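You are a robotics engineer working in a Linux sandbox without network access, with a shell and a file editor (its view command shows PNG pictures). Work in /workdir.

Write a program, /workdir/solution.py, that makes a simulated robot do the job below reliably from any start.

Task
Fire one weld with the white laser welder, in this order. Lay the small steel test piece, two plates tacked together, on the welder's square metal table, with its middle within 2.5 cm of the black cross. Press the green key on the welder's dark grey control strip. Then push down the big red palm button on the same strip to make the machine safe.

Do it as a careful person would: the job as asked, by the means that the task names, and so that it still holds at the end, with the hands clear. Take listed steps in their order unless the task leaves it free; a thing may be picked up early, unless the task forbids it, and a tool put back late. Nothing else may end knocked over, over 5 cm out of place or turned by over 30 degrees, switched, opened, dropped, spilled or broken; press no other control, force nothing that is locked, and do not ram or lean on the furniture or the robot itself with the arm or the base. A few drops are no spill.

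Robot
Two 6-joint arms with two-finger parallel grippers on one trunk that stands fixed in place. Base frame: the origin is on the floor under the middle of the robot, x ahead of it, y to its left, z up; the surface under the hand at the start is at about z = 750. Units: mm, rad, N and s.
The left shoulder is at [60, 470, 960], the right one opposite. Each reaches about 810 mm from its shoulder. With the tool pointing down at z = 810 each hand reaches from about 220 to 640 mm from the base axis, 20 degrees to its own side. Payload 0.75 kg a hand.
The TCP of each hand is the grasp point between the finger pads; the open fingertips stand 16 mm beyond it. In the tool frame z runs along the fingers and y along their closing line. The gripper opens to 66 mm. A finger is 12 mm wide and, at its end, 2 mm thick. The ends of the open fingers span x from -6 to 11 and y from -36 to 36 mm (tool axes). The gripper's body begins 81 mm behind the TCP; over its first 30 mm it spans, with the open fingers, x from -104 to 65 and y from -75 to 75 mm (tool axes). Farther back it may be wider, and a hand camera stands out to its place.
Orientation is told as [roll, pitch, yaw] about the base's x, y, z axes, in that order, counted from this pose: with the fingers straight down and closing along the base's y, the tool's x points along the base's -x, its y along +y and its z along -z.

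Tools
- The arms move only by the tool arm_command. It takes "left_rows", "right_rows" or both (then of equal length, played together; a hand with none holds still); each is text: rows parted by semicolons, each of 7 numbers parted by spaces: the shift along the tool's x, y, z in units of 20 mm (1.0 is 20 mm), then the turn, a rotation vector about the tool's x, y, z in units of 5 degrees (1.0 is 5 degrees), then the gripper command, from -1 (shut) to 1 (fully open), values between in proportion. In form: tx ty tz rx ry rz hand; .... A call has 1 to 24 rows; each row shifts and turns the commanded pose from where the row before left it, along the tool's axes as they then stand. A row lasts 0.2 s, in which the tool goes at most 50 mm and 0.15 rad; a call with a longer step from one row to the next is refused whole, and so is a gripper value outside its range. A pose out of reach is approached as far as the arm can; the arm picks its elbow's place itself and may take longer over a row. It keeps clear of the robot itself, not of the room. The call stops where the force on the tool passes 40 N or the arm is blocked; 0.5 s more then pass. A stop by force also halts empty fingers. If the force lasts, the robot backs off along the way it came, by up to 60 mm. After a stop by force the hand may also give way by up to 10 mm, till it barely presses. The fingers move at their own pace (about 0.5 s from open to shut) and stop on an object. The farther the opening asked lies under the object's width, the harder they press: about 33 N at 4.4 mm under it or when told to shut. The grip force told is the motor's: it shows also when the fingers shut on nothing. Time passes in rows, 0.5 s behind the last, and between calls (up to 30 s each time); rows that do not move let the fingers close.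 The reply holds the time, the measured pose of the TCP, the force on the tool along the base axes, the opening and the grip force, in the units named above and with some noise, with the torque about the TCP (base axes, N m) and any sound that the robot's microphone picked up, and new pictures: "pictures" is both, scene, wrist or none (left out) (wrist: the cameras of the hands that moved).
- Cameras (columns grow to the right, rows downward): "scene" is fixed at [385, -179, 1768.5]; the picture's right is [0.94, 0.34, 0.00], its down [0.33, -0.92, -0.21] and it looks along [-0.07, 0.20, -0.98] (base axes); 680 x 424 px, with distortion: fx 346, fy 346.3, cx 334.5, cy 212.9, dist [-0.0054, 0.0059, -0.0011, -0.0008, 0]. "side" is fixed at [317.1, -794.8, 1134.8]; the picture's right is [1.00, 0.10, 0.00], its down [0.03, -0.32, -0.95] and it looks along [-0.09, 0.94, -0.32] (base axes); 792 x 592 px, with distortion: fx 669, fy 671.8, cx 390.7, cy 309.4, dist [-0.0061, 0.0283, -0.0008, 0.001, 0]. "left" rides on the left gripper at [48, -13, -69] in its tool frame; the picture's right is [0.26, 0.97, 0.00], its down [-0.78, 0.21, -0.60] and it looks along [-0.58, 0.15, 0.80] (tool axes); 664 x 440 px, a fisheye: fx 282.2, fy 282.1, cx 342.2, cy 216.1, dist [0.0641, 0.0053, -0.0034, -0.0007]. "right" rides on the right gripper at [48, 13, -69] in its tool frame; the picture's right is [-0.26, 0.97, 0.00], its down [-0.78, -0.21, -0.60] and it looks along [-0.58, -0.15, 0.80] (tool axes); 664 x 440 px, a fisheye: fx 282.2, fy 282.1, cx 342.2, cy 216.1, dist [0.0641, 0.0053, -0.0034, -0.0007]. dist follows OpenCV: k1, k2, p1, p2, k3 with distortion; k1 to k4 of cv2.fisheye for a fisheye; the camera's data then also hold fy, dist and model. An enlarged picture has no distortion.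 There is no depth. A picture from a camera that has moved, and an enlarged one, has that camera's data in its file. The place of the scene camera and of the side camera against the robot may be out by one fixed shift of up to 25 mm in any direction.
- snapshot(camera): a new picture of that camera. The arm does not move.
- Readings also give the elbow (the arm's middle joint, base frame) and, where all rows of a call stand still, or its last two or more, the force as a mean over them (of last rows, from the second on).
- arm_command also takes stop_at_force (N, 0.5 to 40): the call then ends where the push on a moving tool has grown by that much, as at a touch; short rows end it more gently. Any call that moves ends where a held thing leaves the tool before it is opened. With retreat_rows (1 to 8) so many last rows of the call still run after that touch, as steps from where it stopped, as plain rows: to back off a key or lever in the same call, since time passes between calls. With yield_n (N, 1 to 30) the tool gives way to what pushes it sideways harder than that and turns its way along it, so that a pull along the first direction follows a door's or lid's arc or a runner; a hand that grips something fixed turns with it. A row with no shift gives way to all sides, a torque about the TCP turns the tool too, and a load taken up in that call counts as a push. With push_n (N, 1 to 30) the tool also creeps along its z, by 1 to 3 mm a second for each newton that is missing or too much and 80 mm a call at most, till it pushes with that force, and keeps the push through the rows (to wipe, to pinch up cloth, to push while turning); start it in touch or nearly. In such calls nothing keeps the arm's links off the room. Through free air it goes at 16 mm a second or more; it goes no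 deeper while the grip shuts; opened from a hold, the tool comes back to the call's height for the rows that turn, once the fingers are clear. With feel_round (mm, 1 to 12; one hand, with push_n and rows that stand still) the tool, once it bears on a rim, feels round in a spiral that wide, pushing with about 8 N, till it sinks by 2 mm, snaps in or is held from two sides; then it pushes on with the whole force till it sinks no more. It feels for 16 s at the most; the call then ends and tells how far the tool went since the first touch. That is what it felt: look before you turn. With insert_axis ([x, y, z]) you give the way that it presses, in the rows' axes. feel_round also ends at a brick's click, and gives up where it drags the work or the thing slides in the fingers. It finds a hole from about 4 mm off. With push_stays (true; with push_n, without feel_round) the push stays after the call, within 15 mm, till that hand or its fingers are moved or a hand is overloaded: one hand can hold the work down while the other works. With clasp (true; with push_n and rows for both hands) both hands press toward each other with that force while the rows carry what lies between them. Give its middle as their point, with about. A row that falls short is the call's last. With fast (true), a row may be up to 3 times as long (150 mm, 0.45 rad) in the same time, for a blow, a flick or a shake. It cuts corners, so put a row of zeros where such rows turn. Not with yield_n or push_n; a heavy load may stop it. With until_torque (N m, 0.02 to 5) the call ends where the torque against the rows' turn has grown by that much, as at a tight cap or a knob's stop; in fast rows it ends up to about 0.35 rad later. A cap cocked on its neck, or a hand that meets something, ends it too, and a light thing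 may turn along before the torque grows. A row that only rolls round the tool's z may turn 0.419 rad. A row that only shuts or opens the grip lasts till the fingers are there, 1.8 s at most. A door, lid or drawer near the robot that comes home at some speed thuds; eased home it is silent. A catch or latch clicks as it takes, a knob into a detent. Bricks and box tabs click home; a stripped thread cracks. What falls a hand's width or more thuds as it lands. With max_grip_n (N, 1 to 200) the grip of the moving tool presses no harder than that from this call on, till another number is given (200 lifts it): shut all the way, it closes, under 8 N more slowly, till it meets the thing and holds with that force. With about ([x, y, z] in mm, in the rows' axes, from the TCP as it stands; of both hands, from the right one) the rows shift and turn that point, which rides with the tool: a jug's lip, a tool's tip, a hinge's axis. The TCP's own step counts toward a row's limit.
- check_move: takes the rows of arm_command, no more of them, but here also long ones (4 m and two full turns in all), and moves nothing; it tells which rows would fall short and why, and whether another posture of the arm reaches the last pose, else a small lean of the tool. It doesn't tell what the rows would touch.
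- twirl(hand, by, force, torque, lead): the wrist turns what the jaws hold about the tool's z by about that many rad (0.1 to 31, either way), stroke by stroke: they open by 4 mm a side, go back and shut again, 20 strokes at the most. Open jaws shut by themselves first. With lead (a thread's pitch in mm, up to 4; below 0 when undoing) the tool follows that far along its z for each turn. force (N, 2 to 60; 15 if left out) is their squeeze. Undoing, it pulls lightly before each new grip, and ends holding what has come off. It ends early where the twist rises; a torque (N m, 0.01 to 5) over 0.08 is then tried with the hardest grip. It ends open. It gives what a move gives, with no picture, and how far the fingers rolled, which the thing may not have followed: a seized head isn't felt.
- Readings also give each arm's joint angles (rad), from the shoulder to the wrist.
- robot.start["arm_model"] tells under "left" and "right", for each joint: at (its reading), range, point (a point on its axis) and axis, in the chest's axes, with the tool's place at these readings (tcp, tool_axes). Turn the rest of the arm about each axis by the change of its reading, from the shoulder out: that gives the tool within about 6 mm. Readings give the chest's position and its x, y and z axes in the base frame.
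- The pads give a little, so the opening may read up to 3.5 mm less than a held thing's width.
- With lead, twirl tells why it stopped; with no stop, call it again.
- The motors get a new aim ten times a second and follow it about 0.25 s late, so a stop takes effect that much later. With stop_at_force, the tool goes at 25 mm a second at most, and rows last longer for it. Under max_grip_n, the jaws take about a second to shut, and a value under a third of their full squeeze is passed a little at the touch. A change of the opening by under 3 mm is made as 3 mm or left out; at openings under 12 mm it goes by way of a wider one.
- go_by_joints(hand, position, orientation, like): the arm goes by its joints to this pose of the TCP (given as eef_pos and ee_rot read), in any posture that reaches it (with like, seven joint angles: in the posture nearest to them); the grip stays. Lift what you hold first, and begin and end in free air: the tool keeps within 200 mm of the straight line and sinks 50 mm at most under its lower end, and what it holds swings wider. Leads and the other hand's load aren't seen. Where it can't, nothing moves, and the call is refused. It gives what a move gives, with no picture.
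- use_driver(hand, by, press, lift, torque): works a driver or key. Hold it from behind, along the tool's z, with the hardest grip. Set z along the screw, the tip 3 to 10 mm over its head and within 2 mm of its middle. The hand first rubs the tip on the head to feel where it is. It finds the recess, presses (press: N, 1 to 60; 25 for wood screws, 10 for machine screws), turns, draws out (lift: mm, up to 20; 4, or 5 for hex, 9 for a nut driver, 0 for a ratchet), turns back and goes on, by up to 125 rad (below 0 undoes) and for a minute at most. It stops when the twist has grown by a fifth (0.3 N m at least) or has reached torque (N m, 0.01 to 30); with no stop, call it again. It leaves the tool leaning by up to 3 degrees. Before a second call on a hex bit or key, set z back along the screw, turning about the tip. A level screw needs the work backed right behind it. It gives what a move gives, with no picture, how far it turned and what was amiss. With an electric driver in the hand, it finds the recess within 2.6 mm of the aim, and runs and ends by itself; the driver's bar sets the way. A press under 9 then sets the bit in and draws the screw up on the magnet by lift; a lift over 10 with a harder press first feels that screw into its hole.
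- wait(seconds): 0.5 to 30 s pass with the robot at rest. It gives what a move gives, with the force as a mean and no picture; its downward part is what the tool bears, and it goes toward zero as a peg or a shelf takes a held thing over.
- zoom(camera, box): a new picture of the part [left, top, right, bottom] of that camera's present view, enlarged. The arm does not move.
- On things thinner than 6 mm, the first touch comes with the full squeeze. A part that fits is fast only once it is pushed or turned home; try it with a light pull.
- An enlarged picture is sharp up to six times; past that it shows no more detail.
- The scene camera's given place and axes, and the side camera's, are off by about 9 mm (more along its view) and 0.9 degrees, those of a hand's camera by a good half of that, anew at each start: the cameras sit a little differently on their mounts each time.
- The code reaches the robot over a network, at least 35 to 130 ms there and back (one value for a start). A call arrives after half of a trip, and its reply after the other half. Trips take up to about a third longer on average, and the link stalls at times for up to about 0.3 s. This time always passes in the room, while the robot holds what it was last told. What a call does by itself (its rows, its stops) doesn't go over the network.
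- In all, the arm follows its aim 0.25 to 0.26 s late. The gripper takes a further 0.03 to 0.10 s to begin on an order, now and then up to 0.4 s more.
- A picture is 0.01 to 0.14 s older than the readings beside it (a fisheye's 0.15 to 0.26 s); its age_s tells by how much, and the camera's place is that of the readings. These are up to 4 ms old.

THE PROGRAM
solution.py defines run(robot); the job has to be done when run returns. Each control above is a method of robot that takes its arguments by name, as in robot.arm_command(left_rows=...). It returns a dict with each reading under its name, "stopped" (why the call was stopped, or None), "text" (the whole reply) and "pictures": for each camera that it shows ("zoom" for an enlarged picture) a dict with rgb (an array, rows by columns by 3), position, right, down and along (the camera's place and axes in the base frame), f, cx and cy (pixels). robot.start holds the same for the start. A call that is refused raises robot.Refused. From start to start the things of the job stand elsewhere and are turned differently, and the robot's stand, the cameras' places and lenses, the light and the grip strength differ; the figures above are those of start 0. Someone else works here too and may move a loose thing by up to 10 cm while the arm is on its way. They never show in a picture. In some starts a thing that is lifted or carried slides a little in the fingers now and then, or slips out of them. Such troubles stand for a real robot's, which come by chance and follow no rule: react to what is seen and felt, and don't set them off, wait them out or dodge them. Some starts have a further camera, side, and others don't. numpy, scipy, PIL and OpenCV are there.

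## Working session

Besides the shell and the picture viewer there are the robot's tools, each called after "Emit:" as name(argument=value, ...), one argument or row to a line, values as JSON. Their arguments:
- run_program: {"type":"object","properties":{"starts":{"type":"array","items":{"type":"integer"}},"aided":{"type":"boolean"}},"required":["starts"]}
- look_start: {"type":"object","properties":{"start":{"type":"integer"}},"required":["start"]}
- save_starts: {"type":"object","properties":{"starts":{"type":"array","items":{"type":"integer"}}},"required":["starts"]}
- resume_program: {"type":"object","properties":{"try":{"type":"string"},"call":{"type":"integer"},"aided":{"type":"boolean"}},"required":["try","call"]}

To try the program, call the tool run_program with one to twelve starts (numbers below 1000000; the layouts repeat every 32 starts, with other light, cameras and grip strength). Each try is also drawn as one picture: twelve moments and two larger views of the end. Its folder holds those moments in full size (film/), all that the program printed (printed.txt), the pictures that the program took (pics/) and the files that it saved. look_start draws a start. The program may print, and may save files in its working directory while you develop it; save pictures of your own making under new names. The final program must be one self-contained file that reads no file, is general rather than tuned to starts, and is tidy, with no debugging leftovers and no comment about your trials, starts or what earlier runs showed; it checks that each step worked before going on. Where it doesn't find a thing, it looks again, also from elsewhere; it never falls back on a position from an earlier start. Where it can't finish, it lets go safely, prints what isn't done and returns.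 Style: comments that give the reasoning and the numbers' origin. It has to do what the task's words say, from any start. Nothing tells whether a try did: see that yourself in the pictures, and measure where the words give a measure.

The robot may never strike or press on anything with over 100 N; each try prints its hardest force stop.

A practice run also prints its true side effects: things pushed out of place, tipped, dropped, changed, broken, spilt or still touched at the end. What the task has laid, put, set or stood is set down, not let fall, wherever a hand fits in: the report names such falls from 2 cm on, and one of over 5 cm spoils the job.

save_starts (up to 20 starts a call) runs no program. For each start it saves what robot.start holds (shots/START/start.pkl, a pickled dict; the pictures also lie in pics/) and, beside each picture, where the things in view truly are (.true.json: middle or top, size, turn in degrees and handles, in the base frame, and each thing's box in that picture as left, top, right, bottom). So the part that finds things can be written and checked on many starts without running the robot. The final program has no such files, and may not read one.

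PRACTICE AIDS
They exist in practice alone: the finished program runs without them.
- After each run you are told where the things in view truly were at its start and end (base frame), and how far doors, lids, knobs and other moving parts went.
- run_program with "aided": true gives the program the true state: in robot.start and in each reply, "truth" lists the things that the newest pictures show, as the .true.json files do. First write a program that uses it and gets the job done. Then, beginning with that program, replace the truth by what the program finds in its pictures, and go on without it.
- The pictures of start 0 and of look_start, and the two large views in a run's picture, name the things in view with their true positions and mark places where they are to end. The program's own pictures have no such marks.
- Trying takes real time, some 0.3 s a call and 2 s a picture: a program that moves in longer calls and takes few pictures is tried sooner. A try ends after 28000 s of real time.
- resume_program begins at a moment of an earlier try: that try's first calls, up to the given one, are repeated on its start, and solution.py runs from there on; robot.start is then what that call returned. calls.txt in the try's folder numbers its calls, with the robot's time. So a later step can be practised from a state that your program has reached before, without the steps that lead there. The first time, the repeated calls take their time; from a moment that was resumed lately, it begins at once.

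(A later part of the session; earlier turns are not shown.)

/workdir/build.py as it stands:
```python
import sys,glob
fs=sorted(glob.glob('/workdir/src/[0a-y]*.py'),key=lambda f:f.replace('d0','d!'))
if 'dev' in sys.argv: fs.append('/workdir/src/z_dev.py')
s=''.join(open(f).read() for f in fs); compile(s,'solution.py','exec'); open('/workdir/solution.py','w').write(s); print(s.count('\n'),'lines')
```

```bash
cd /workdir && cat src/e_plan.py src/f_arm.py src/g_grasp.py
```

```text
# ------------------------------------------------------------------ the arm's geometry
# Link lengths and the crank in the upper arm, from the robot's arm model. The joints:
# waist, shoulder, elbow, forearm roll, wrist bend, wrist twist.
UPPER, FORE, HAND, CRANK = 305.85, 300.0, 199.75, 0.196
# With the elbow straighter than this, the joints' friction alone can read as the 40 N
# that stop the arm: it shows as up to 14 N over the sine of half the elbow's bend.
STRETCHED = 1.0
# Inside the joints' ranges, and off the straight elbow and the straight wrist.
JOINT_LOW = np.array([-2.9, -1.7, 0.62, -2.9, 0.2, -2.98])
JOINT_HIGH = np.array([2.9, 1.205, 2.9, 2.9, 2.1, 2.98])
STIFFNESS = np.array([45, 265, 230, 35, 70, 35])    # N m per rad, roughly
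TUCKED = np.array([-0.5, 2.42, 0, 1.22])    # shoulder to bend: the hand hangs over the platform
# Balls along the upper arm (0 to 1) and the forearm (1 to 2), and their radii.
LINK_BALLS = np.array([(0.5, 45), (0.75, 55), (1, 64), (1.15, 50), (1.3, 28), (1.4, 28), (1.5, 28),
                       (1.6, 35), (1.7, 35), (1.8, 32), (1.9, 35), (2, 35)])
FINGER_SKIN = np.vstack(fingers(OPEN, FINE_CUTS))


def links(q):
    """Elbow, wrist and tool pose as seen from the shoulder."""
    elbow = UPPER * turn("ZY", q[0], q[1] + CRANK)[:, 2]
    axes = turn("ZY", q[0], q[1] + q[2])
    wrist = elbow + FORE * axes[:, 2]
    axes = axes @ turn("ZYZ", *q[3:])
    return elbow, wrist, pose(wrist + HAND * axes[:, 2], axes)


def forward(q):
    return links(q)[2]


def inverse(tool):
    """Joints for a tool pose, elbow up. Out of reach, the elbow comes out straight."""
    wrist = tool[:3, 3] - HAND * tool[:3, 2]
    span = np.clip(np.linalg.norm(wrist), 50, UPPER + FORE - 0.01)
    waist = np.arctan2(wrist[1], wrist[0])
    shoulder = (np.arctan2(np.hypot(*wrist[:2]), wrist[2]) - CRANK
                - np.arccos((UPPER ** 2 + span ** 2 - FORE ** 2) / (2 * UPPER * span)))
    elbow = np.arccos((span ** 2 - UPPER ** 2 - FORE ** 2) / (2 * UPPER * FORE)) + CRANK
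    rest = Rotation.from_matrix(turn("ZY", waist, shoulder + elbow).T @ tool[:3, :3])
    return np.r_[waist, shoulder, elbow, rest.as_euler("ZYZ")]


def levers(q):
    """How far the hand's weight hangs out from shoulder and elbow, in half metres."""
    elbow, _, tool = links(q)
    reach = np.hypot(*carry(tool, (0, 0, -110))[:2])
    return np.array([reach, reach - elbow[0] * np.cos(q[0]) - elbow[1] * np.sin(q[0])]) / 500


def dead_band(q, loaded):
    """The least and the most by which a command can lead the joints without moving
    them. The friction is four fifths of what was measured, so as not to overshoot."""
    lever = levers(q)[0]
    droop = -np.array([0, (23 + 9 * loaded) * lever, 5 + 4 * loaded, 0, 0, 0]) / 1000
    friction = np.array([2, 17 * lever, 7, 1, 1, 1]) / 1000
    return droop - friction, droop + friction


def wind_up(q):
    """The lead that makes the fingertips push down by a newton, and not sideways."""
    slope = [carry(forward(q + 1e-4 * e) - forward(q), TIPS)[2] / 1e-4 for e in np.eye(6)]
    return -np.array(slope) / 1000 / STIFFNESS


def gaps(points, obstacles=OBSTACLES):
    """The distance of each point to the nearest obstacle; below 0 inside one."""
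    out = np.maximum(obstacles[:, :3] - points[:, None], points[:, None] - obstacles[:, 3:6])

    def signed(a, b):
        return np.hypot(np.maximum(a, 0), np.maximum(b, 0)) + np.minimum(np.maximum(a, b), 0)

    return signed(signed(out[..., 0], out[..., 1]) - obstacles[:, 6], out[..., 2]).min(1)


def joint_line(a, b, pace):
    """Joints from a (left out) to b, in steps of about pace mm of the hand."""
    step = between(forward(a), forward(b))
    length = max(np.linalg.norm(step[:3]), 200 * np.linalg.norm(step[3:]),
                 200 * np.abs(b - a).max())
    return list(np.linspace(a, b, int(length / pace) + 2)[1:])


def tool_line(A, B, count):
    """Poses from A (left out) to B along a straight line."""
    return [A @ nudge(between(A, B) * k / count) for k in range(1, count + 1)]


# ------------------------------------------------------------------ one arm
class Arm:
    """An arm that is steered in the welder's frame.

    Its readings are off by up to 15 mm and 6 degrees. Every wrist picture tells where
    the hand truly is, and a Kalman filter puts the difference down to 20 numbers: the
    shoulder's pose (6), the joints' zeros (6), the sag of shoulder and elbow (2) and
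    a remainder at the tool that drifts as the arm moves (6).
    """

    def __init__(self, robot, side, welder, reply):
        self.robot, self.side = robot, side
        start = robot.start
        chest = pose(start["chest position"], np.transpose(start["chest axes"]))
        self.shoulder = pose(carry(chest, start["arm_model"][side]["point"][1]))
        self.anchor = np.linalg.inv(welder) @ self.shoulder
        self.error = np.zeros(20)
        self.spread = np.diag([18, 18, 2, 0.003, 0.003, 0.025, 0.015, 0.015, 0.015, 0.04, 0.04,
                               0.04, 0.006, 0.02, 2, 2, 2, 0.008, 0.008, 0.008]) ** 2
        self.grip = 1.0
        self.clicks = 0
        self.tried = []         # the poses in which it has reached for the piece
        self.command = None     # the commanded pose, unknown until it is set outright
        self.note(reply)
        self.looked_from = self.q
        self.mount = None       # the camera's pose on the hand
        self.mount_share = -1   # how much of the fingers' outline bore that out

    def note(self, reply):
        self.reply = reply
        self.opening = reply[f"{self.side}_grip_width"]
        self.push = reply[f"{self.side}_ft_force"][2]
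        self.clicks += "click" in str(reply.get("heard"))
        read = pose(reply[f"{self.side}_eef_pos"],
                    turn("ZYXY", *reply[f"{self.side}_ee_rot"][::-1], np.pi))
        self.q = inverse(np.linalg.inv(self.shoulder) @ read)

    @property
    def holding(self):
        return self.grip < 0 and abs(self.opening - PIECE[1]) < 4

    # -- where the hand is
    @staticmethod
    def slack(q, error):
        return error[6:12] + np.r_[0, error[12:14] * levers(q), 0, 0, 0]

    def tool_at(self, q, error):
        return (nudge(error[:6]) @ self.anchor @ forward(q + self.slack(q, error))
                @ nudge(error[14:]))

    @property
    def tool(self):
        return self.tool_at(self.q, self.error)

    @property
    def welder(self):
        """The welder's pose in the base frame, as this arm has come to know it."""
        return self.shoulder @ np.linalg.inv(nudge(self.error[:6]) @ self.anchor)

    def joints(self, tool):
        """The joint readings at which the hand truly has this pose."""
        true = inverse(np.linalg.inv(nudge(self.error[:6]) @ self.anchor) @ tool
                       @ np.linalg.inv(nudge(self.error[14:])))
        return true - self.slack(true, self.error)

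    def find_mount(self, view):
        """The fingers are always in view: they tell how the camera sits on the hand."""
        given = np.linalg.inv(self.shoulder @ forward(self.q)) @ view.given
        parts = {str(k): Part(solid, BLACK, 2.5, above=-14)
                 for k, solid in enumerate(fingers(self.opening, FINGER_CUTS[:2]))}
        fit = fit_camera(view, given, np.diag([3.5, 3.5, 6] + [0.008] * 3) ** 2, parts)
        if fit.share > self.mount_share:
            self.mount, self.mount_share = given @ nudge(fit.step), fit.share

    def learn(self, view, piece=None):
        """Correct the arm's model from one of its pictures; tell whether that worked."""
        if self.mount_share < 0.75 and self.grip == 1:
            self.find_mount(view)
        moved = min(np.abs(self.q - self.looked_from).sum() + 0.1, 1.5)
        self.spread[14:, 14:] += moved * np.diag([1.5] * 3 + [0.008] * 3) ** 2
        self.looked_from = self.q
        guess = self.tool @ self.mount
        for solid in fingers(self.opening, FINGER_CUTS) + [corners(*HAND_BOXES[0])]:
            view.hide(self.mount, solid)
        usable = view.usable.copy()
        if piece is not None:       # its edges are not the welder's
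            view.hide(guess, carry(piece, 1.2 * PIECE_SOLID))
        slope = np.stack([between(guess, self.tool_at(self.q, self.error + 1e-5 * e) @ self.mount)
                          for e in np.eye(20)], 1) / 1e-5
        spread = slope @ self.spread @ slope.T + np.diag([0.5] * 3 + [0.002] * 3) ** 2
        fit = fit_camera(view, guess, spread, PARTS)
        view.camera, view.usable = guess, usable
        if not convincing(fit):
            return False
        view.camera, view.shown = guess @ nudge(fit.step), fit.shown
        gain = self.spread @ slope.T @ np.linalg.inv(spread)
        self.error = self.error + gain @ fit.step
        self.spread = self.spread - gain @ (spread - fit.spread) @ gain.T
        return True

    def look(self, piece=None):
        self.play([], still=2, pictures="wrist")
        view = View(self.reply["pictures"][self.side])
        self.learn(view, piece)
        return view

    # -- room to move
    def clearance(self, q, floor=0, opening=OPEN):
        """The least gap of arm and hand, and that of the fingers to what stands
        higher than floor. Joints beyond their limits count as no gap."""
        beyond = np.max(np.maximum(JOINT_LOW - q, q - JOINT_HIGH))
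        elbow, wrist, tool = links(q + self.slack(q, self.error))
        tool = tool @ nudge(self.error[14:])
        frame = nudge(self.error[:6]) @ self.anchor
        t = LINK_BALLS[:, :1]
        body = np.vstack([np.where(t < 1, t * elbow, elbow + (t - 1) * (wrist - elbow)),
                          carry(tool, HAND_SKIN)])
        radii = np.r_[LINK_BALLS[:, 1], np.zeros(len(HAND_SKIN))]
        tips = carry(tool, FINGER_SKIN - np.sign(FINGER_SKIN) * (0, (OPEN - opening) / 2, 0))
        gap = min((gaps(carry(frame, body)) - radii).min(),
                  gaps(np.vstack([body, tips]), PLATFORM).min())
        return (gap if beyond <= 0 else min(gap, -100 * beyond),
                gaps(carry(frame, tips), OBSTACLES[OBSTACLES[:, 5] > floor]).min())

    def route(self, goal):
        """Joint waypoints to goal: straight if that is clear, else by a detour."""
        start = np.clip(self.q, JOINT_LOW + 0.05, JOINT_HIGH - 0.05)
        ends = [(forward(q)[:3, 3], min(self.clearance(q))) for q in (start, goal)]

        def shortfall(points, limit):
            worst = 0
                for q in joint_line(a, b, 30):
                    # 30 mm are wanted, except where an end of the way has less itself.
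                    tcp = forward(q)[:3, 3]
                    wanted = min(30, *(gap - 3 + 0.1 * np.linalg.norm(tcp - end)
                                       for end, gap in ends))
                    worst = max(worst, wanted - min(self.clearance(q)))
                    if worst >= limit:
                        return worst
            return worst

        # Detours are drawn at random: ever more tucked in, or near the best so far.
        chance = np.random.default_rng(0)
        best = np.linspace(start, goal, 4)
        least = shortfall(best, np.inf)
        for k in range(600):
            if least <= 0:
                break
            points = best.copy()
            if k % 2:
                points[1:3] = start + np.sort(chance.random((2, 1)), 0) * (goal - start)
                points[1:3, 1:5] += min(k / 100, 1) * chance.random() * (TUCKED - points[1:3, 1:5])
            points[1:3] += chance.normal(size=(2, 6)) * 0.25 * chance.random()
            short = shortfall(points, least)
            if short < least:
                best, least = points, short
        if least > 12:
            raise Trouble(f"the {self.side} arm has no clear way")
        return best

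    # -- moving
    def play(self, commands, still=0, patience=5, **options):
        """Send commanded joints as rows, and some still rows for the arm to settle."""
        if self.command is None:
            self.take_command()
        steps = []
        for q in commands:
            goal = forward(q)
            step = between(self.command, goal)
            count = int(max(np.linalg.norm(step[:3]) / 45, np.linalg.norm(step[3:]) / 0.14)) + 1
            for tool in tool_line(self.command, goal, count):
                steps.append(between(self.command, tool))
                self.command = tool
        rows = [" ".join(f"{v:.4f}" for v in (*s[:3] / 20, *np.degrees(s[3:]) / 5, self.grip))
                for s in steps + [np.zeros(6)] * still]
        for k in range(0, len(rows), 24):
            self.note(self.robot.arm_command(
                **{f"{self.side}_rows": ";".join(rows[k:k + 24])}, **options))
            if why := self.reply["stopped"]:
                self.command = forward(self.resting(self.q))    # as the robot does at a stop
                if "force" not in why or self.q[2] > STRETCHED or not patience:
                    raise Trouble(why)
                done = np.argmin([np.abs(q - self.q).sum() for q in commands] + [np.inf]) + 1
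                return self.play(commands[done:], still, patience - 1, **options)

    def take_command(self):
        """Rows are steps from the commanded pose, so set that once to a known one."""
        self.command = forward(self.q)
        tool = self.shoulder @ self.command
        angles = Rotation.from_matrix(tool[:3, :3] @ turn("Y", np.pi)).as_euler("xyz")
        try:
            self.note(self.robot.go_by_joints(
                hand=self.side, position=tool[:3, 3].tolist(), orientation=angles.tolist(),
                like=self.reply[f"{self.side}_joint angles"]))
        except self.robot.Refused:
            pass    # the reading is near enough; trim() takes up the rest

    def lead(self):
        return np.zeros(6) if self.command is None else inverse(self.command) - self.q

    def resting(self, q):
        """The commanded joints that just carry the arm at q, pushing nowhere."""
        return q + np.mean(dead_band(q, self.holding), axis=0)

    def follow(self, waypoints, pace=30, force=0):
        """Move through joint waypoints, the command leading each joint by its friction
        and, if asked, bearing down with a force."""
        commands, lead, last = [], self.lead(), self.q
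        for goal in waypoints:
            for q in joint_line(last, goal, pace):
                lead = np.clip(lead + 8 * (q - last), *dead_band(q, self.holding))
                commands.append(q + lead + force * wind_up(q))
                last = q
        self.play(commands, still=2)
        # The joints are too soft for the robot to notice every snag by force.
        if apart(forward(self.q), forward(last)) > 30:
            self.play([self.resting(self.q)])
            raise Trouble(f"the {self.side} arm is held up")

    def creep(self, tool):
        """One small step toward a pose. What a joint stays behind adds up in its lead."""
        goal = self.joints(tool)
        miss, lead = goal - self.q, self.lead()
        low, high = dead_band(goal, self.holding)
        lead = np.clip(lead + 4 * miss, np.minimum(lead, low), np.maximum(lead, high))
        self.play([goal + lead], still=1)

    def trim(self, tool, within=1.5):
        """Creep until the hand is over the place; its height matters less."""
        for _ in range(6):
            if np.linalg.norm((tool - self.tool)[:3, 3] * (1, 1, 0.4)) < within:
                return
            self.creep(tool)

    def travel(self, tool):
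        self.follow(self.route(self.joints(tool)))

    def glide(self, *tools, pace=20, force=0):
        """Move the hand along straight lines."""
        path = [self.tool]
        for tool in tools:
            path += tool_line(path[-1], tool, int(apart(tool, path[-1]) / 15) + 1)
        self.follow([self.joints(tool) for tool in path[1:]], pace, force)

    def bear(self, tool, force):
        """Aim for a pose with a downward push. Unlike creep, this adds nothing up."""
        q = self.joints(tool)
        self.play([self.resting(q) + force * wind_up(q)], still=1)

    def touch_down(self, tool):
        """Lower the hand by short steps until it rests on something, at most 10 mm past
        a pose. Returns its height over that pose."""
        def height():
            return (self.tool - tool)[2, 3]

        for _ in range(40):
            last = height()
            self.creep(raised(tool, last - max(2.5, 0.35 * last)))
            if last - height() < 0.7:
                # Friction alone can hold it against 5 N; high up, make doubly sure.
                last = height()
                self.bear(self.tool, 10 if last < 2.5 else 15)
                if last - height() < 1:
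                    break
            if height() < -10:
                break
        self.bear(self.tool, 3)
        return height()

        if self.grip != 2 * opening / OPEN - 1:
            self.grip = 2 * opening / OPEN - 1
            self.play([], still=5)


# ------------------------------------------------------------------ planning the move
HOVER = 25.0    # clears the piece, or the table, by more than the arm droops
OPEN_BENCH = pose((-5, -260, BENCH))    # between strip, table and blue box
SLIDE_OPENING = 14.0
# Where the fingertips may press on the piece: they stay 3 mm or more inside its edges.
SLIDE_SPOTS = [(0, 0), (15, 0), (-15, 0), *itertools.product((27, -27), (12, -12))]
# hold: the tool's pose in the piece's frame. way: the poses that the piece goes through.
Plan = namedtuple("Plan", "cost arm hold way")


def strain(arm, tools, floor, opening=OPEN):
    """A cost for coming close to things or to full stretch; infinite for a touch."""
    cost = 0
    for tool in tools:
        q = arm.joints(tool)
        body, tips = arm.clearance(q, floor, opening)
        if body < 0 or tips < 0:
            return np.inf
        cost = max(cost, max(25 - body, 0) ** 2 / 20 + max(8 - tips, 0) ** 2 / 2
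                   + 3000 * max(q[1] - 1.14, 0) ** 2 + 400 * max(0.9 - q[2], 0) ** 2
                   + 200 * max(abs(q[5]) - 2.75, 0) ** 2)
    return cost


def levelled(piece):
    return pose(piece[:3, 3], turn("Z", np.arctan2(piece[1, 0], piece[0, 0])))


def bad_ground(piece):
    """Whether a slip here would drop the piece on the key, or off the bench."""
    return np.linalg.norm(piece[:2, 3] - KEY[:2]) < 50 or piece[0, 3] < TABLE_LOW[0]


def misgiving(arm, tool):
    """A cost for each earlier attempt with much the same pose: it cannot have worked."""
    return 6 * sum(apart(tool, T) < 40 and np.abs(tool - T)[:3, :3].max() < 0.3
                   for T in arm.tried)


def plan_way(arm, piece, hold, goal):
    """(cost, poses) of the best level carry. It may first swing to the right and draw
    in toward the robot, which takes the forearm out from under the lens. It stays low
    over the bench, and rises only where something stands in the way."""
    best, floor = (np.inf, None), piece[2, 3]
    away = piece[:3, 3] - np.r_[np.clip(piece[:2, 3], TABLE_LOW, TABLE_HIGH), floor]
    if np.linalg.norm(away) > PIECE[0] / 2 + 15:
        away = 0 * away
    lifted = pose(8 * away / (np.linalg.norm(away) + 1e-9)) @ raised(levelled(piece), HOVER)
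    over, rise = raised(goal, HOVER), goal[2, 3] - floor
    for swing, out, back in itertools.product((0, 0.1, 0.2), (0, 60, 120, 180), (0, 50)):
        cost = 0.06 * (900 * swing + out + back)
        if cost >= best[0]:
            continue
        swung = arm.anchor @ pose(axes=turn("Z", -swing)) @ np.linalg.inv(arm.anchor) @ lifted
        swung = pose(swung[:3, 3], lifted[:3, :3])
        foot = drawn = pose((-out, 0, 0)) @ swung
        short = pose((-back, 0, 0)) @ over
        for T in tool_line(drawn, raised(short, -rise), int(apart(drawn, short) / 20) + 1):
            if (gaps(carry(T, PIECE_SKIN), STANDING).min() < 20
                    or strain(arm, [T @ hold, raised(T, rise) @ hold], floor) > 2):
                break
            foot = T
        way = [lifted, swung, drawn, foot, raised(foot, rise), short, over]
        poses = [T for A, B in zip(way, way[1:])
                 for T in tool_line(A, B, int(apart(A, B) / 30 + 0.99))]
        if all(gaps(carry(T, PIECE_SKIN)).min() > 3 for T in poses):
            cost += strain(arm, [T @ hold for T in poses], floor) + 3 * sum(map(bad_ground, poses))
            best = min(best, (cost, way + [goal]), key=lambda b: b[0])
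    return best


def plan_move(arm, piece, limit):
    """Choose how to hold the piece across its width, and how to carry it to the cross.

    The lens over the cross leaves no room for an upright hand, and a far piece is out
    of an upright hand's reach, so the hand leans, alike at both ends of the way.
    """
    holds = []
    for flip, lean, offset in itertools.product((0, np.pi), range(-48, 49, 4),
                                                (0, 10, -10, 18, -18, 26, -26)):
        # Held off its middle, the piece twists in the fingers. With a lean over zero
        # the camera is on the hand's underside, where it sees less.
        holds.append((0.15 * abs(lean) + 0.03 * offset ** 2 + 0.3 * abs(offset) + 6 * (lean > 0),
                      tool_pose(np.array([offset, 0, 0]), flip, np.radians(lean))))
    best, least = None, limit
    for cost, hold in sorted(holds, key=lambda h: h[0]):
        if cost < least:
            cost += misgiving(arm, piece @ hold)
            cost += strain(arm, [piece @ hold, raised(piece, HOVER) @ hold], piece[2, 3])
        if cost >= least:
            continue
        goals = []
        for spin in range(-90, 91, 10):
            goal = pose(CROSS, turn("Z", np.radians(spin)) @ levelled(piece)[:3, :3])
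            tools = [goal @ hold, raised(goal, HOVER) @ hold]
            goals.append((0.05 * abs(spin) + strain(arm, tools, TABLE), goal))
        extra, goal = min(goals, key=lambda g: g[0])
        if cost + extra < least:
            toll, way = plan_way(arm, piece, hold, goal)
            if cost + extra + toll < least:
                least = cost + extra + toll
                best = Plan(least, arm, hold, way)
    return best


def plan_slide(arm, piece):
    """Choose how to slide the piece toward open bench with the fingertips on its top.
    That takes no room beside it, and reaches some 9 cm farther than a grip."""
    if piece[2, 3] != BENCH:
        return None
    pulls = []
    for heading, length in itertools.product(np.radians(range(0, 360, 15)), (50, 100)):
        end = pose(length * turn("Z", heading)[:, 0]) @ piece
        gain = apart(piece, OPEN_BENCH) - apart(end, OPEN_BENCH)
        # It may lie against something, but has to draw away from it.
        if gain > 20 and all(gaps(carry(T, PIECE_SKIN), STANDING).min() > 2 * k - 4
                             for k, T in enumerate(tool_line(piece, end, 5))):
            pulls.append((30 - 0.3 * gain, end))
    pulls.sort(key=lambda pull: pull[0])
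    holds = [(12 * abs(lean) + 6 * (lean > 0) + 0.5 * np.hypot(along, across),
              tool_pose(np.array([along, across, PIECE[2]]), yaw, lean))
             for along, across in SLIDE_SPOTS for yaw in np.radians(range(0, 360, 15))
             for lean in np.radians((-48, -40, -30, -20, -10, 0, 15, 30, 40, 48))]
    best, least = None, np.inf
    for cost, hold in sorted(holds, key=lambda h: h[0]):
        if pulls and cost + pulls[0][0] < least:
            cost += misgiving(arm, piece @ hold)
            cost += max(strain(arm, [piece @ hold], BENCH, SLIDE_OPENING),
                        strain(arm, [raised(piece, HOVER) @ hold], BENCH))
        for toll, end in pulls:
            if cost + toll >= least:
                break
            way = tool_line(piece, end, 3) + [raised(end, HOVER)]
            toll += strain(arm, [T @ hold for T in way], BENCH, SLIDE_OPENING)
            if cost + toll < least:
                least = cost + toll
                best = Plan(least, arm, hold, [end])
    return best
```

```bash
cd /workdir && cat src/h_job.py
```

```text
# ------------------------------------------------------------------ the job
STANDBY = tool_pose(RED + (-20, 30, 130), 0, 0)     # right hand, out of the left arm's way
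# Right hand, rolled a little so that the display shows beside its fingers.
WATCH = [tool_pose(np.array(tips), yaw, 0) @ pose(axes=turn("X", 0.25))
         for *tips, yaw in ((-35, -480, 920, 1.35), (-50, -470, 935, 1.5))]
SURVEY = [tool_pose(np.array(tips), yaw, lean)      # left hand, overlooking bench and table
          for *tips, yaw, lean in ((-100, -225, 980, 0, 0.4), (-100, -225, 930, -0.3, -0.2),
                                   (-160, -295, 980, -0.6, 0), (-70, -225, 980, -0.3, 0.2),
                                   (30, -260, 880, 0, 0.55))]
PARKED = np.r_[-0.7, TUCKED, -0.4]                  # left arm, off the machine, facing the table
ON_CROSS = 13.0     # of the 25 mm allowed; the rest is for the error of measuring
EASY = 40.0         # a plan that costs more leaves under a centimetre somewhere


class Job:
    def __init__(self, robot):
        self.robot = robot
        self.unused = robot.start   # the first pictures, until they have been looked at
        self.left = self.right = None
        self.scene = None           # the scene camera's pose
        self.arm = None             # the arm that is out over the welder
        self.piece = None           # its pose as last seen
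        self.clicked = set()        # the buttons that have been heard to click

    def get_bearings(self):
        """One attempt to find the welder, and with it where each hand truly is."""
        reply, self.unused = self.unused, None
        if reply is None:
            # The hands may hide it: draw them back, tip their cameras ahead, look again.
            rows = ";".join(["1 0 -0.3 0 -0.8 0 1"] * 2 + ["0 0 0 0 0 0 1"] * 2)
            reply = self.robot.arm_command(left_rows=rows, right_rows=rows, pictures="both")
        views = {name: View(reply["pictures"][name]) for name in ("scene", "right", "left")}
        welder = find_welder(list(views.values()))
        if welder is None:
            raise Trouble("the welder is not to be seen")
        self.right = Arm(self.robot, "right", welder, reply)
        self.right.learn(views["right"])
        self.park(self.right)
        self.right.look()
        # By now the right arm knows the welder's place better than the scene camera.
        self.arm = self.left = Arm(self.robot, "left", self.right.welder, reply)
        place_camera(views["scene"], welder)
        self.scene = views["scene"].camera
        if self.left.learn(views["left"]):
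            self.piece = find_piece([view for view in views.values() if view.shown])
        return True

    def park(self, arm):
        goal = PARKED if arm is self.left else arm.joints(STANDBY)
        if np.abs(arm.q - goal).max() > 0.06:
            arm.follow(arm.route(goal))

    def use(self, arm):
        """One arm works at a time, with the other parked out of its way."""
        if arm is not self.arm:
            self.park(self.arm)
            self.arm = arm
        return arm

    # -- the test piece
    def overhead(self):
        """A new view from the scene camera, as a list: empty if its place is unknown."""
        if self.scene is None:
            return []
        view = View(self.robot.snapshot(camera="scene")["pictures"]["scene"])
        view.camera = self.scene
        return [view]

    def search(self):
        """Look for the piece from where the hand is, then from other places. A look
        counts only if it also shows the hand where it is itself."""
        for tool in [None] + SURVEY:
            if tool is not None:
                if not np.isfinite(strain(self.left, [tool], 0)):
                    continue
                self.use(self.left).travel(tool)
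            view = self.arm.look()
            self.piece = find_piece([view] + self.overhead()) if view.shown else None
            if self.piece is not None:
                return
        raise Trouble("the piece is not to be seen")

    def recheck(self, piece, within):
        """The piece's pose if the wrist camera, or else the scene camera, shows it about
        where it should be; otherwise None."""
        seen = confirm_piece(self.arm.look(piece), piece, within)
        if seen is None:
            for view in self.overhead():
                seen = confirm_piece(view, piece, within)
        return seen

    def come_down(self, plan, opening):
        """Bring the fingertips down at the piece, checking on the way that it is still
        there. Returns how far over their planned height they touch."""
        arm, hold, piece = self.use(plan.arm), plan.hold, self.piece
        arm.tried.append(piece @ hold)
        arm.set_grip(OPEN)      # or the fingers would hide the piece
        high = raised(piece, 60) @ hold
        roomy = min(arm.clearance(arm.joints(high), piece[2, 3])) > 12
        for height in (60 if roomy else HOVER + 5, HOVER):
            arm.travel(raised(piece, height) @ hold)
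            piece = self.recheck(piece, 10)
            if piece is None:
                raise Trouble("the piece is not where it was")
        arm.set_grip(opening)
        arm.trim(raised(piece, 18) @ hold)
        if piece[2, 3] not in (BENCH, TABLE):       # it leans, with air under its middle
            arm.trim(raised(piece, -2) @ hold)
            return 0
        height = arm.touch_down(piece @ hold)
        if height > PIECE[2] - 2:
            raise Trouble("the fingers came down on something")
        return height

    def slide(self, plan):
        arm = plan.arm
        floor = self.come_down(plan, SLIDE_OPENING)
        # The pads hold steel far better than the bench does; half of this is friction.
        arm.glide(raised(plan.way[-1], floor) @ plan.hold, pace=6, force=10)
        self.piece = None
        self.let_go()
        arm.set_grip(OPEN)

    def pick_and_place(self, plan):
        arm, hold = plan.arm, plan.hold
        lifted, *way, goal = plan.way
        self.come_down(plan, OPEN)
        arm.set_grip(0)
        if not arm.holding:
            raise Trouble("the fingers did not close on the piece")
        arm.glide(lifted @ hold)
        arm.trim(lifted @ hold, 3)
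        arm.glide(*[T @ hold for T in way])
        # The piece may have slid in the fingers: see where it is now.
        carried = arm.tool @ np.linalg.inv(hold)
        seen = confirm_piece(arm.look(carried), carried, 20)
        if seen is not None:
            goal = pose((carried - seen)[:3, 3]) @ goal
        if not arm.holding:
            raise Trouble("the piece has left the fingers")
        if arm.touch_down(goal @ hold) > 15:
            raise Trouble("the piece does not come down on the table")
        arm.set_grip(OPEN)
        arm.glide(raised(arm.tool, HOVER + 5))
        arm.glide(raised(way[-2], 5) @ hold)
        self.park(arm)
        self.piece = self.recheck(plan.way[-1], 20)

    def on_cross(self):
        return self.piece is not None and apart(self.piece, pose(CROSS)) < ON_CROSS

    def lay_piece(self):
        """One attempt; tells whether the piece is seen on the cross, with the hand away."""
        if self.piece is None:
            self.let_go()
            self.search()
        if not self.on_cross():
            self.move_piece()
        return self.on_cross()

    def move_piece(self):
        """Only the left arm reaches the cross. Where it cannot take the piece with ease,
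        one of the arms first slides it to a better place."""
        if plan := plan_move(self.left, self.piece, EASY):
            self.pick_and_place(plan)
        elif plans := [p for arm in (self.left, self.right) if (p := plan_slide(arm, self.piece))]:
            self.slide(min(plans, key=lambda p: p.cost + 15 * (p.arm is self.right)))
        elif plan := plan_move(self.left, self.piece, np.inf):
            self.pick_and_place(plan)
        else:
            raise Trouble("the hands cannot get at the piece")

    def let_go(self):
        """Set down what the hand holds, where it is, and lift the fingers clear."""
        arm = self.arm
        tips = carry(arm.tool, TIPS)
        if arm is self.left and arm.grip == -1:
            if arm.opening > 4 and tips[2] > support(tips) + 10:
                arm.touch_down(raised(arm.tool, support(tips) - tips[2]))
            arm.set_grip(OPEN)
        if gaps(carry(arm.tool, [TIPS]))[0] < HOVER - 3:
            arm.glide(raised(arm.tool, HOVER + 5))

    # -- the controls
    def display(self):
        self.let_go()
        self.right.set_grip(0)
        for tool in WATCH:
            if apart(self.right.tool, tool) > 15:
                self.use(self.right).travel(tool)
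            if word := read_display(self.right.look()):
                return word
        return None

    def press(self, name, top):
        """Push a button with the shut fingertips until it clicks."""
        arm, tool = self.right, tool_pose(top, 0.5, 0)
        for offset in ((0, 0, 60), (25, -10, 70), (-10, 25, 60)):
            arm.travel(pose(offset) @ tool)
            points, share = arm.look().shown.get(name, (0, 0))
            if points > 10 and share > 0.5:
                break
        else:
            raise Trouble(f"the {name} is not to be seen")
        arm.glide(raised(tool, 25))
        arm.look()
        before, force = arm.clicks, 6
        try:
            arm.trim(raised(tool, 12))
            height = 12
            # A stiff button takes 25 N, and friction adds some 6 N to the reading.
            while arm.clicks == before and arm.push < 32 and force < 50 and height > -20:
                arm.bear(raised(tool, height - 3), force)
                last, height = height, (arm.tool - tool)[2, 3]
                force += 3 * (last - height < 1.2)
            if arm.push < 26:       # one step past the click, so that it is surely home
                arm.bear(raised(tool, height - 3), force + 3)
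        except Trouble as trouble:
            print(f"The push on the {name} ended early: {trouble}")
        if arm.clicks > before:
            self.clicked.add(name)
        arm.glide(raised(arm.tool, 60))

    def fire_weld(self):
        """One attempt; tells whether the weld is through. The display keeps DONE after a
        weld, so while it reads READY none has been fired."""
        word = self.display()
        if word == "DONE" or (word is None and "key" in self.clicked):
            return True
        if word == "NO WORK":
            self.piece = None
            self.persist(self.lay_piece, 8)
        elif word in ("READY", None):
            self.press("key", KEY)
        self.robot.wait(seconds=WELD_TIME)      # the red button would cut the weld short
        return False

    def make_safe(self):
        """One attempt; tells whether the red button has latched."""
        word = self.display()
        if word == "E-STOP" or (word is None and "red button" in self.clicked):
            return True
        self.press("red button", RED)
        return False

    def persist(self, attempt, times):
        for _ in range(times):
            try:
                if attempt():
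                    return
            except Trouble as trouble:
                print(f"Trying again: {trouble}")
                self.piece = None
        raise Trouble(f"{times} attempts failed")

    def clear_hands(self):
        if self.arm:
            self.let_go()
            self.park(self.arm)
        return True


def run(robot):
    job = Job(robot)
    steps = [("find the welder", job.get_bearings, 4),
             ("lay the piece on the cross", job.lay_piece, 16),
             ("fire the weld", job.fire_weld, 6),
             ("push the red button", job.make_safe, 6)]
    try:
        while steps:
            job.persist(*steps[0][1:])
            del steps[0]
        print("Done: the piece lies on the cross, one weld is fired, the machine is stopped.")
    except (Trouble, robot.Refused) as trouble:
        print(f"Not done: {', '.join(step[0] for step in steps)} ({trouble}).")
    try:
        job.persist(job.clear_hands, 3)
    except (Trouble, robot.Refused) as trouble:
        print(f"The hands are not parked ({trouble}).")
```

```bash
cd /workdir && cat > src/0_head.py <<'EOF'
"""Fire one weld: lay the test piece on the cross, press the green key, push the red button.

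The arms are soft and their readings are off, so all aiming is done in the welder's own
frame. Each picture is matched to the welder's outlines, which tells where its camera
truly is. From that follow the true pose of the hand and the place of the piece.

The left hand takes the piece across its width and sets it down under the lens. The right
hand then presses the buttons. Each step is checked before the next, and is tried again
if it did not work: the piece is looked for on the cross, and the display has to read
READY, then DONE, then E-STOP.

Lengths are in mm, angles in rad, forces in N.
"""
EOF
python3 build.py && awk 'length>100' solution.py; python3 -m pyflakes solution.py 2>&1 | head; cat src/z_dev.py
```

```text
1309 lines
    "red button": Part(rings(RED, (14, 770.5), (19.8, 777.5), (19.8, 783.3), (11, 790)), REDDISH, 4),
python3.13: No module named pyflakes


# ---- development only
import sys as _sys, traceback as _tb, pickle as _pk
np.set_printoptions(precision=1, suppress=True, linewidth=220)
_L = []; _V = []; _N = [0]
def log(*a): _L.append(' '.join(('%.1f' % x if isinstance(x, float) else str(x)) for x in a))
def _who():
    return '<'.join([f.name for f in _tb.extract_stack()[::-1] if f.name not in ('_who', '_note', 'play', '_learn', '_fp', '_call', '<listcomp>', '<genexpr>')][:2])
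def _draw(v, piece=None):
    cam = v.camera; im = v.lens['rgb'][..., ::-1].copy()
    e = Edges(v, cam, PARTS)
    if len(e.points):
        t, ok = e.match(cam, 3); uv = v.pixels(cam, e.points); ok &= np.linalg.norm(t - uv, axis=1) < 1.5
        for u, k in zip(uv, ok): cv2.circle(im, (int(u[0] + .5), int(u[1] + .5)), 1, (0, 255, 0) if k else (0, 0, 255), -1)
    if piece is not None:
        for u in v.pixels(cam, outline(carry(piece, PIECE_SOLID[1::2]), cam[:3, 3])[0][::8]): cv2.circle(im, (int(u[0] + .5), int(u[1] + .5)), 1, (255, 0, 255), -1)
    return im
_note0, _learn0, _fp0, _mp0, _run0 = Arm.note, Arm.learn, find_piece, match_piece, run
def _note(s, r):
    _note0(s, r)
    extra = [l for l in r['text'].split('\n') if l and not l.startswith(('clock', 'left_', 'right_', 'left joints allow', 'right joints allow', 'chest', 'pictures', 'picture', 'stops so far'))]
    log(_N[0], 't', r['clock'], s.side[0], _who(), 'tips', carry(s.tool, TIPS), 'lead', np.round(s.lead() * 1000).astype(int), 'F', r[s.side + '_ft_force'], 'w', s.opening, 'el%.2f' % s.q[2], '|'.join(extra)[:150])
def _learn(s, v, piece=None):
    T = s.tool; ok = _learn0(s, v, piece); n = sum(c for c, f in v.shown.values())
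    v.k = len(_V); v.piece = None; v.state = (s.side, s.mount, s.opening, s.reply['clock']); _V.append(v)
    log('   LOOK', v.k, ok, n, '%.2f' % (sum(c * f for c, f in v.shown.values()) / max(n, 1)), (s.tool - T)[:3, 3], np.degrees(between(T, s.tool)[3:]), 'tips', carry(s.tool, TIPS))
    return ok
def _p(p): return None if p is None else (p[:3, 3], round(float(np.degrees(np.arctan2(p[1, 0], p[0, 0])) % 180), 1))
def _mp(v, *a):
    r = _mp0(v, *a)
    if r[0] > .3 and not np.all(np.equal(a[1], 8)): log('      match', getattr(v, 'k', 'scene'), '%.2f' % r[0], _p(r[1]))
    return r
_cp0, _rd0, _pr0, _td0 = confirm_piece, read_display, plan_slide, Arm.touch_down
def confirm_piece(v, *a):
    p = v.piece = _cp0(v, *a)
    if not hasattr(v, 'k'): v.k = len(_V); v.state = None; _V.append(v)
    if p is None: log('   UNCONFIRMED', v.k)
    return p
def read_display(v):
    w = _rd0(v); log('   DISPLAY', v.k, w); return w
_sl0 = Job.slide
def _sl(s, p):
    piece = s.piece; log('   SLIDE', p.arm.side, ((piece @ p.hold)[:3, 2], float((piece @ p.hold)[2, 0].round(2)), carry(p.hold, TIPS), p.way[-1][:2, 3], round(p.cost))); _sl0(s, p)
Job.slide = _sl
def _td(s, tool):
    h = _td0(s, tool); log('   TOUCH', h, 'miss', (s.tool - tool)[:2, 3], np.degrees(between(tool, s.tool)[3:])); return h
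Arm.touch_down = _td
_print = print
def print(*a): log('SAY', *a); _print(str(a[0])[:70])
def _fp(views):
    views = list(views); p = _fp0(views)
    for v in views:
        v.piece = p
        if not hasattr(v, 'k'): v.k = len(_V); v.state = None; _V.append(v)
    log('   PIECE', _p(p)); return p
Arm.note, Arm.learn, find_piece, match_piece = _note, _learn, _fp, _mp
_pm0 = plan_move
def plan_move(arm, piece, *a):
    p = _pm0(arm, piece, *a)
    if p is None: log('   PLAN none'); return p
    G = piece @ p.hold; q = arm.joints(G)
    log('   PLAN', arm.side, 'cost', float(p.cost), 'lean', np.degrees(np.arcsin(-G[2, 0])), 'z', G[:3, 2], 'off', carry(p.hold, TIPS)[0], 'spin', np.degrees(between(piece, p.way[-1])[5]), 'via', (p.way[2] - p.way[0])[:2, 3], 'el %.2f' % q[2], np.round(arm.clearance(q, piece[2, 3])))
    return p
class _R:
    def __init__(s, r):
        s.r = r; s.start = r.start; s.Refused = r.Refused; s.last = None
        T = {t['name']: t for t in r.start.get('truth', [])}
        s.o = np.array(T['laser welder emergency stop']['centre']) * [1, 1, 0] + [90, 700, 0] if 'laser welder emergency stop' in T else np.zeros(3)
    def __getattr__(s, n):
        def _call(**k):
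            _N[0] += 1; d = getattr(s.r, n)(**k)
            T = {t['name']: t for t in d.get('truth') or []}
            if d.get('pictures') and T:
                c = T.get('tacked steel coupon', {})
                log('   TRUTH', np.array(c['centre']) - s.o if c else None, c.get('yaw'), [(k[13:], t.get('now')) for k, t in T.items() if 'key' in k or 'stop' in k])
            return d
        return _call
def run(robot):
    _L.clear(); _V.clear(); _N[0] = 0
    try: _run0(_R(robot))
    except Exception as e:
        log(_tb.format_exc()); print('EXC', repr(e)[:150])
    open('log.txt', 'w').write('\n'.join(_L).replace('array', '') + '\n')
    for v in _V: cv2.imwrite('look%02d.jpg' % v.k, _draw(v, v.piece))
    _pk.dump([(v.lens, v.camera, v.usable, v.piece, v.state) for v in _V], open('views.pkl', 'wb'))
```

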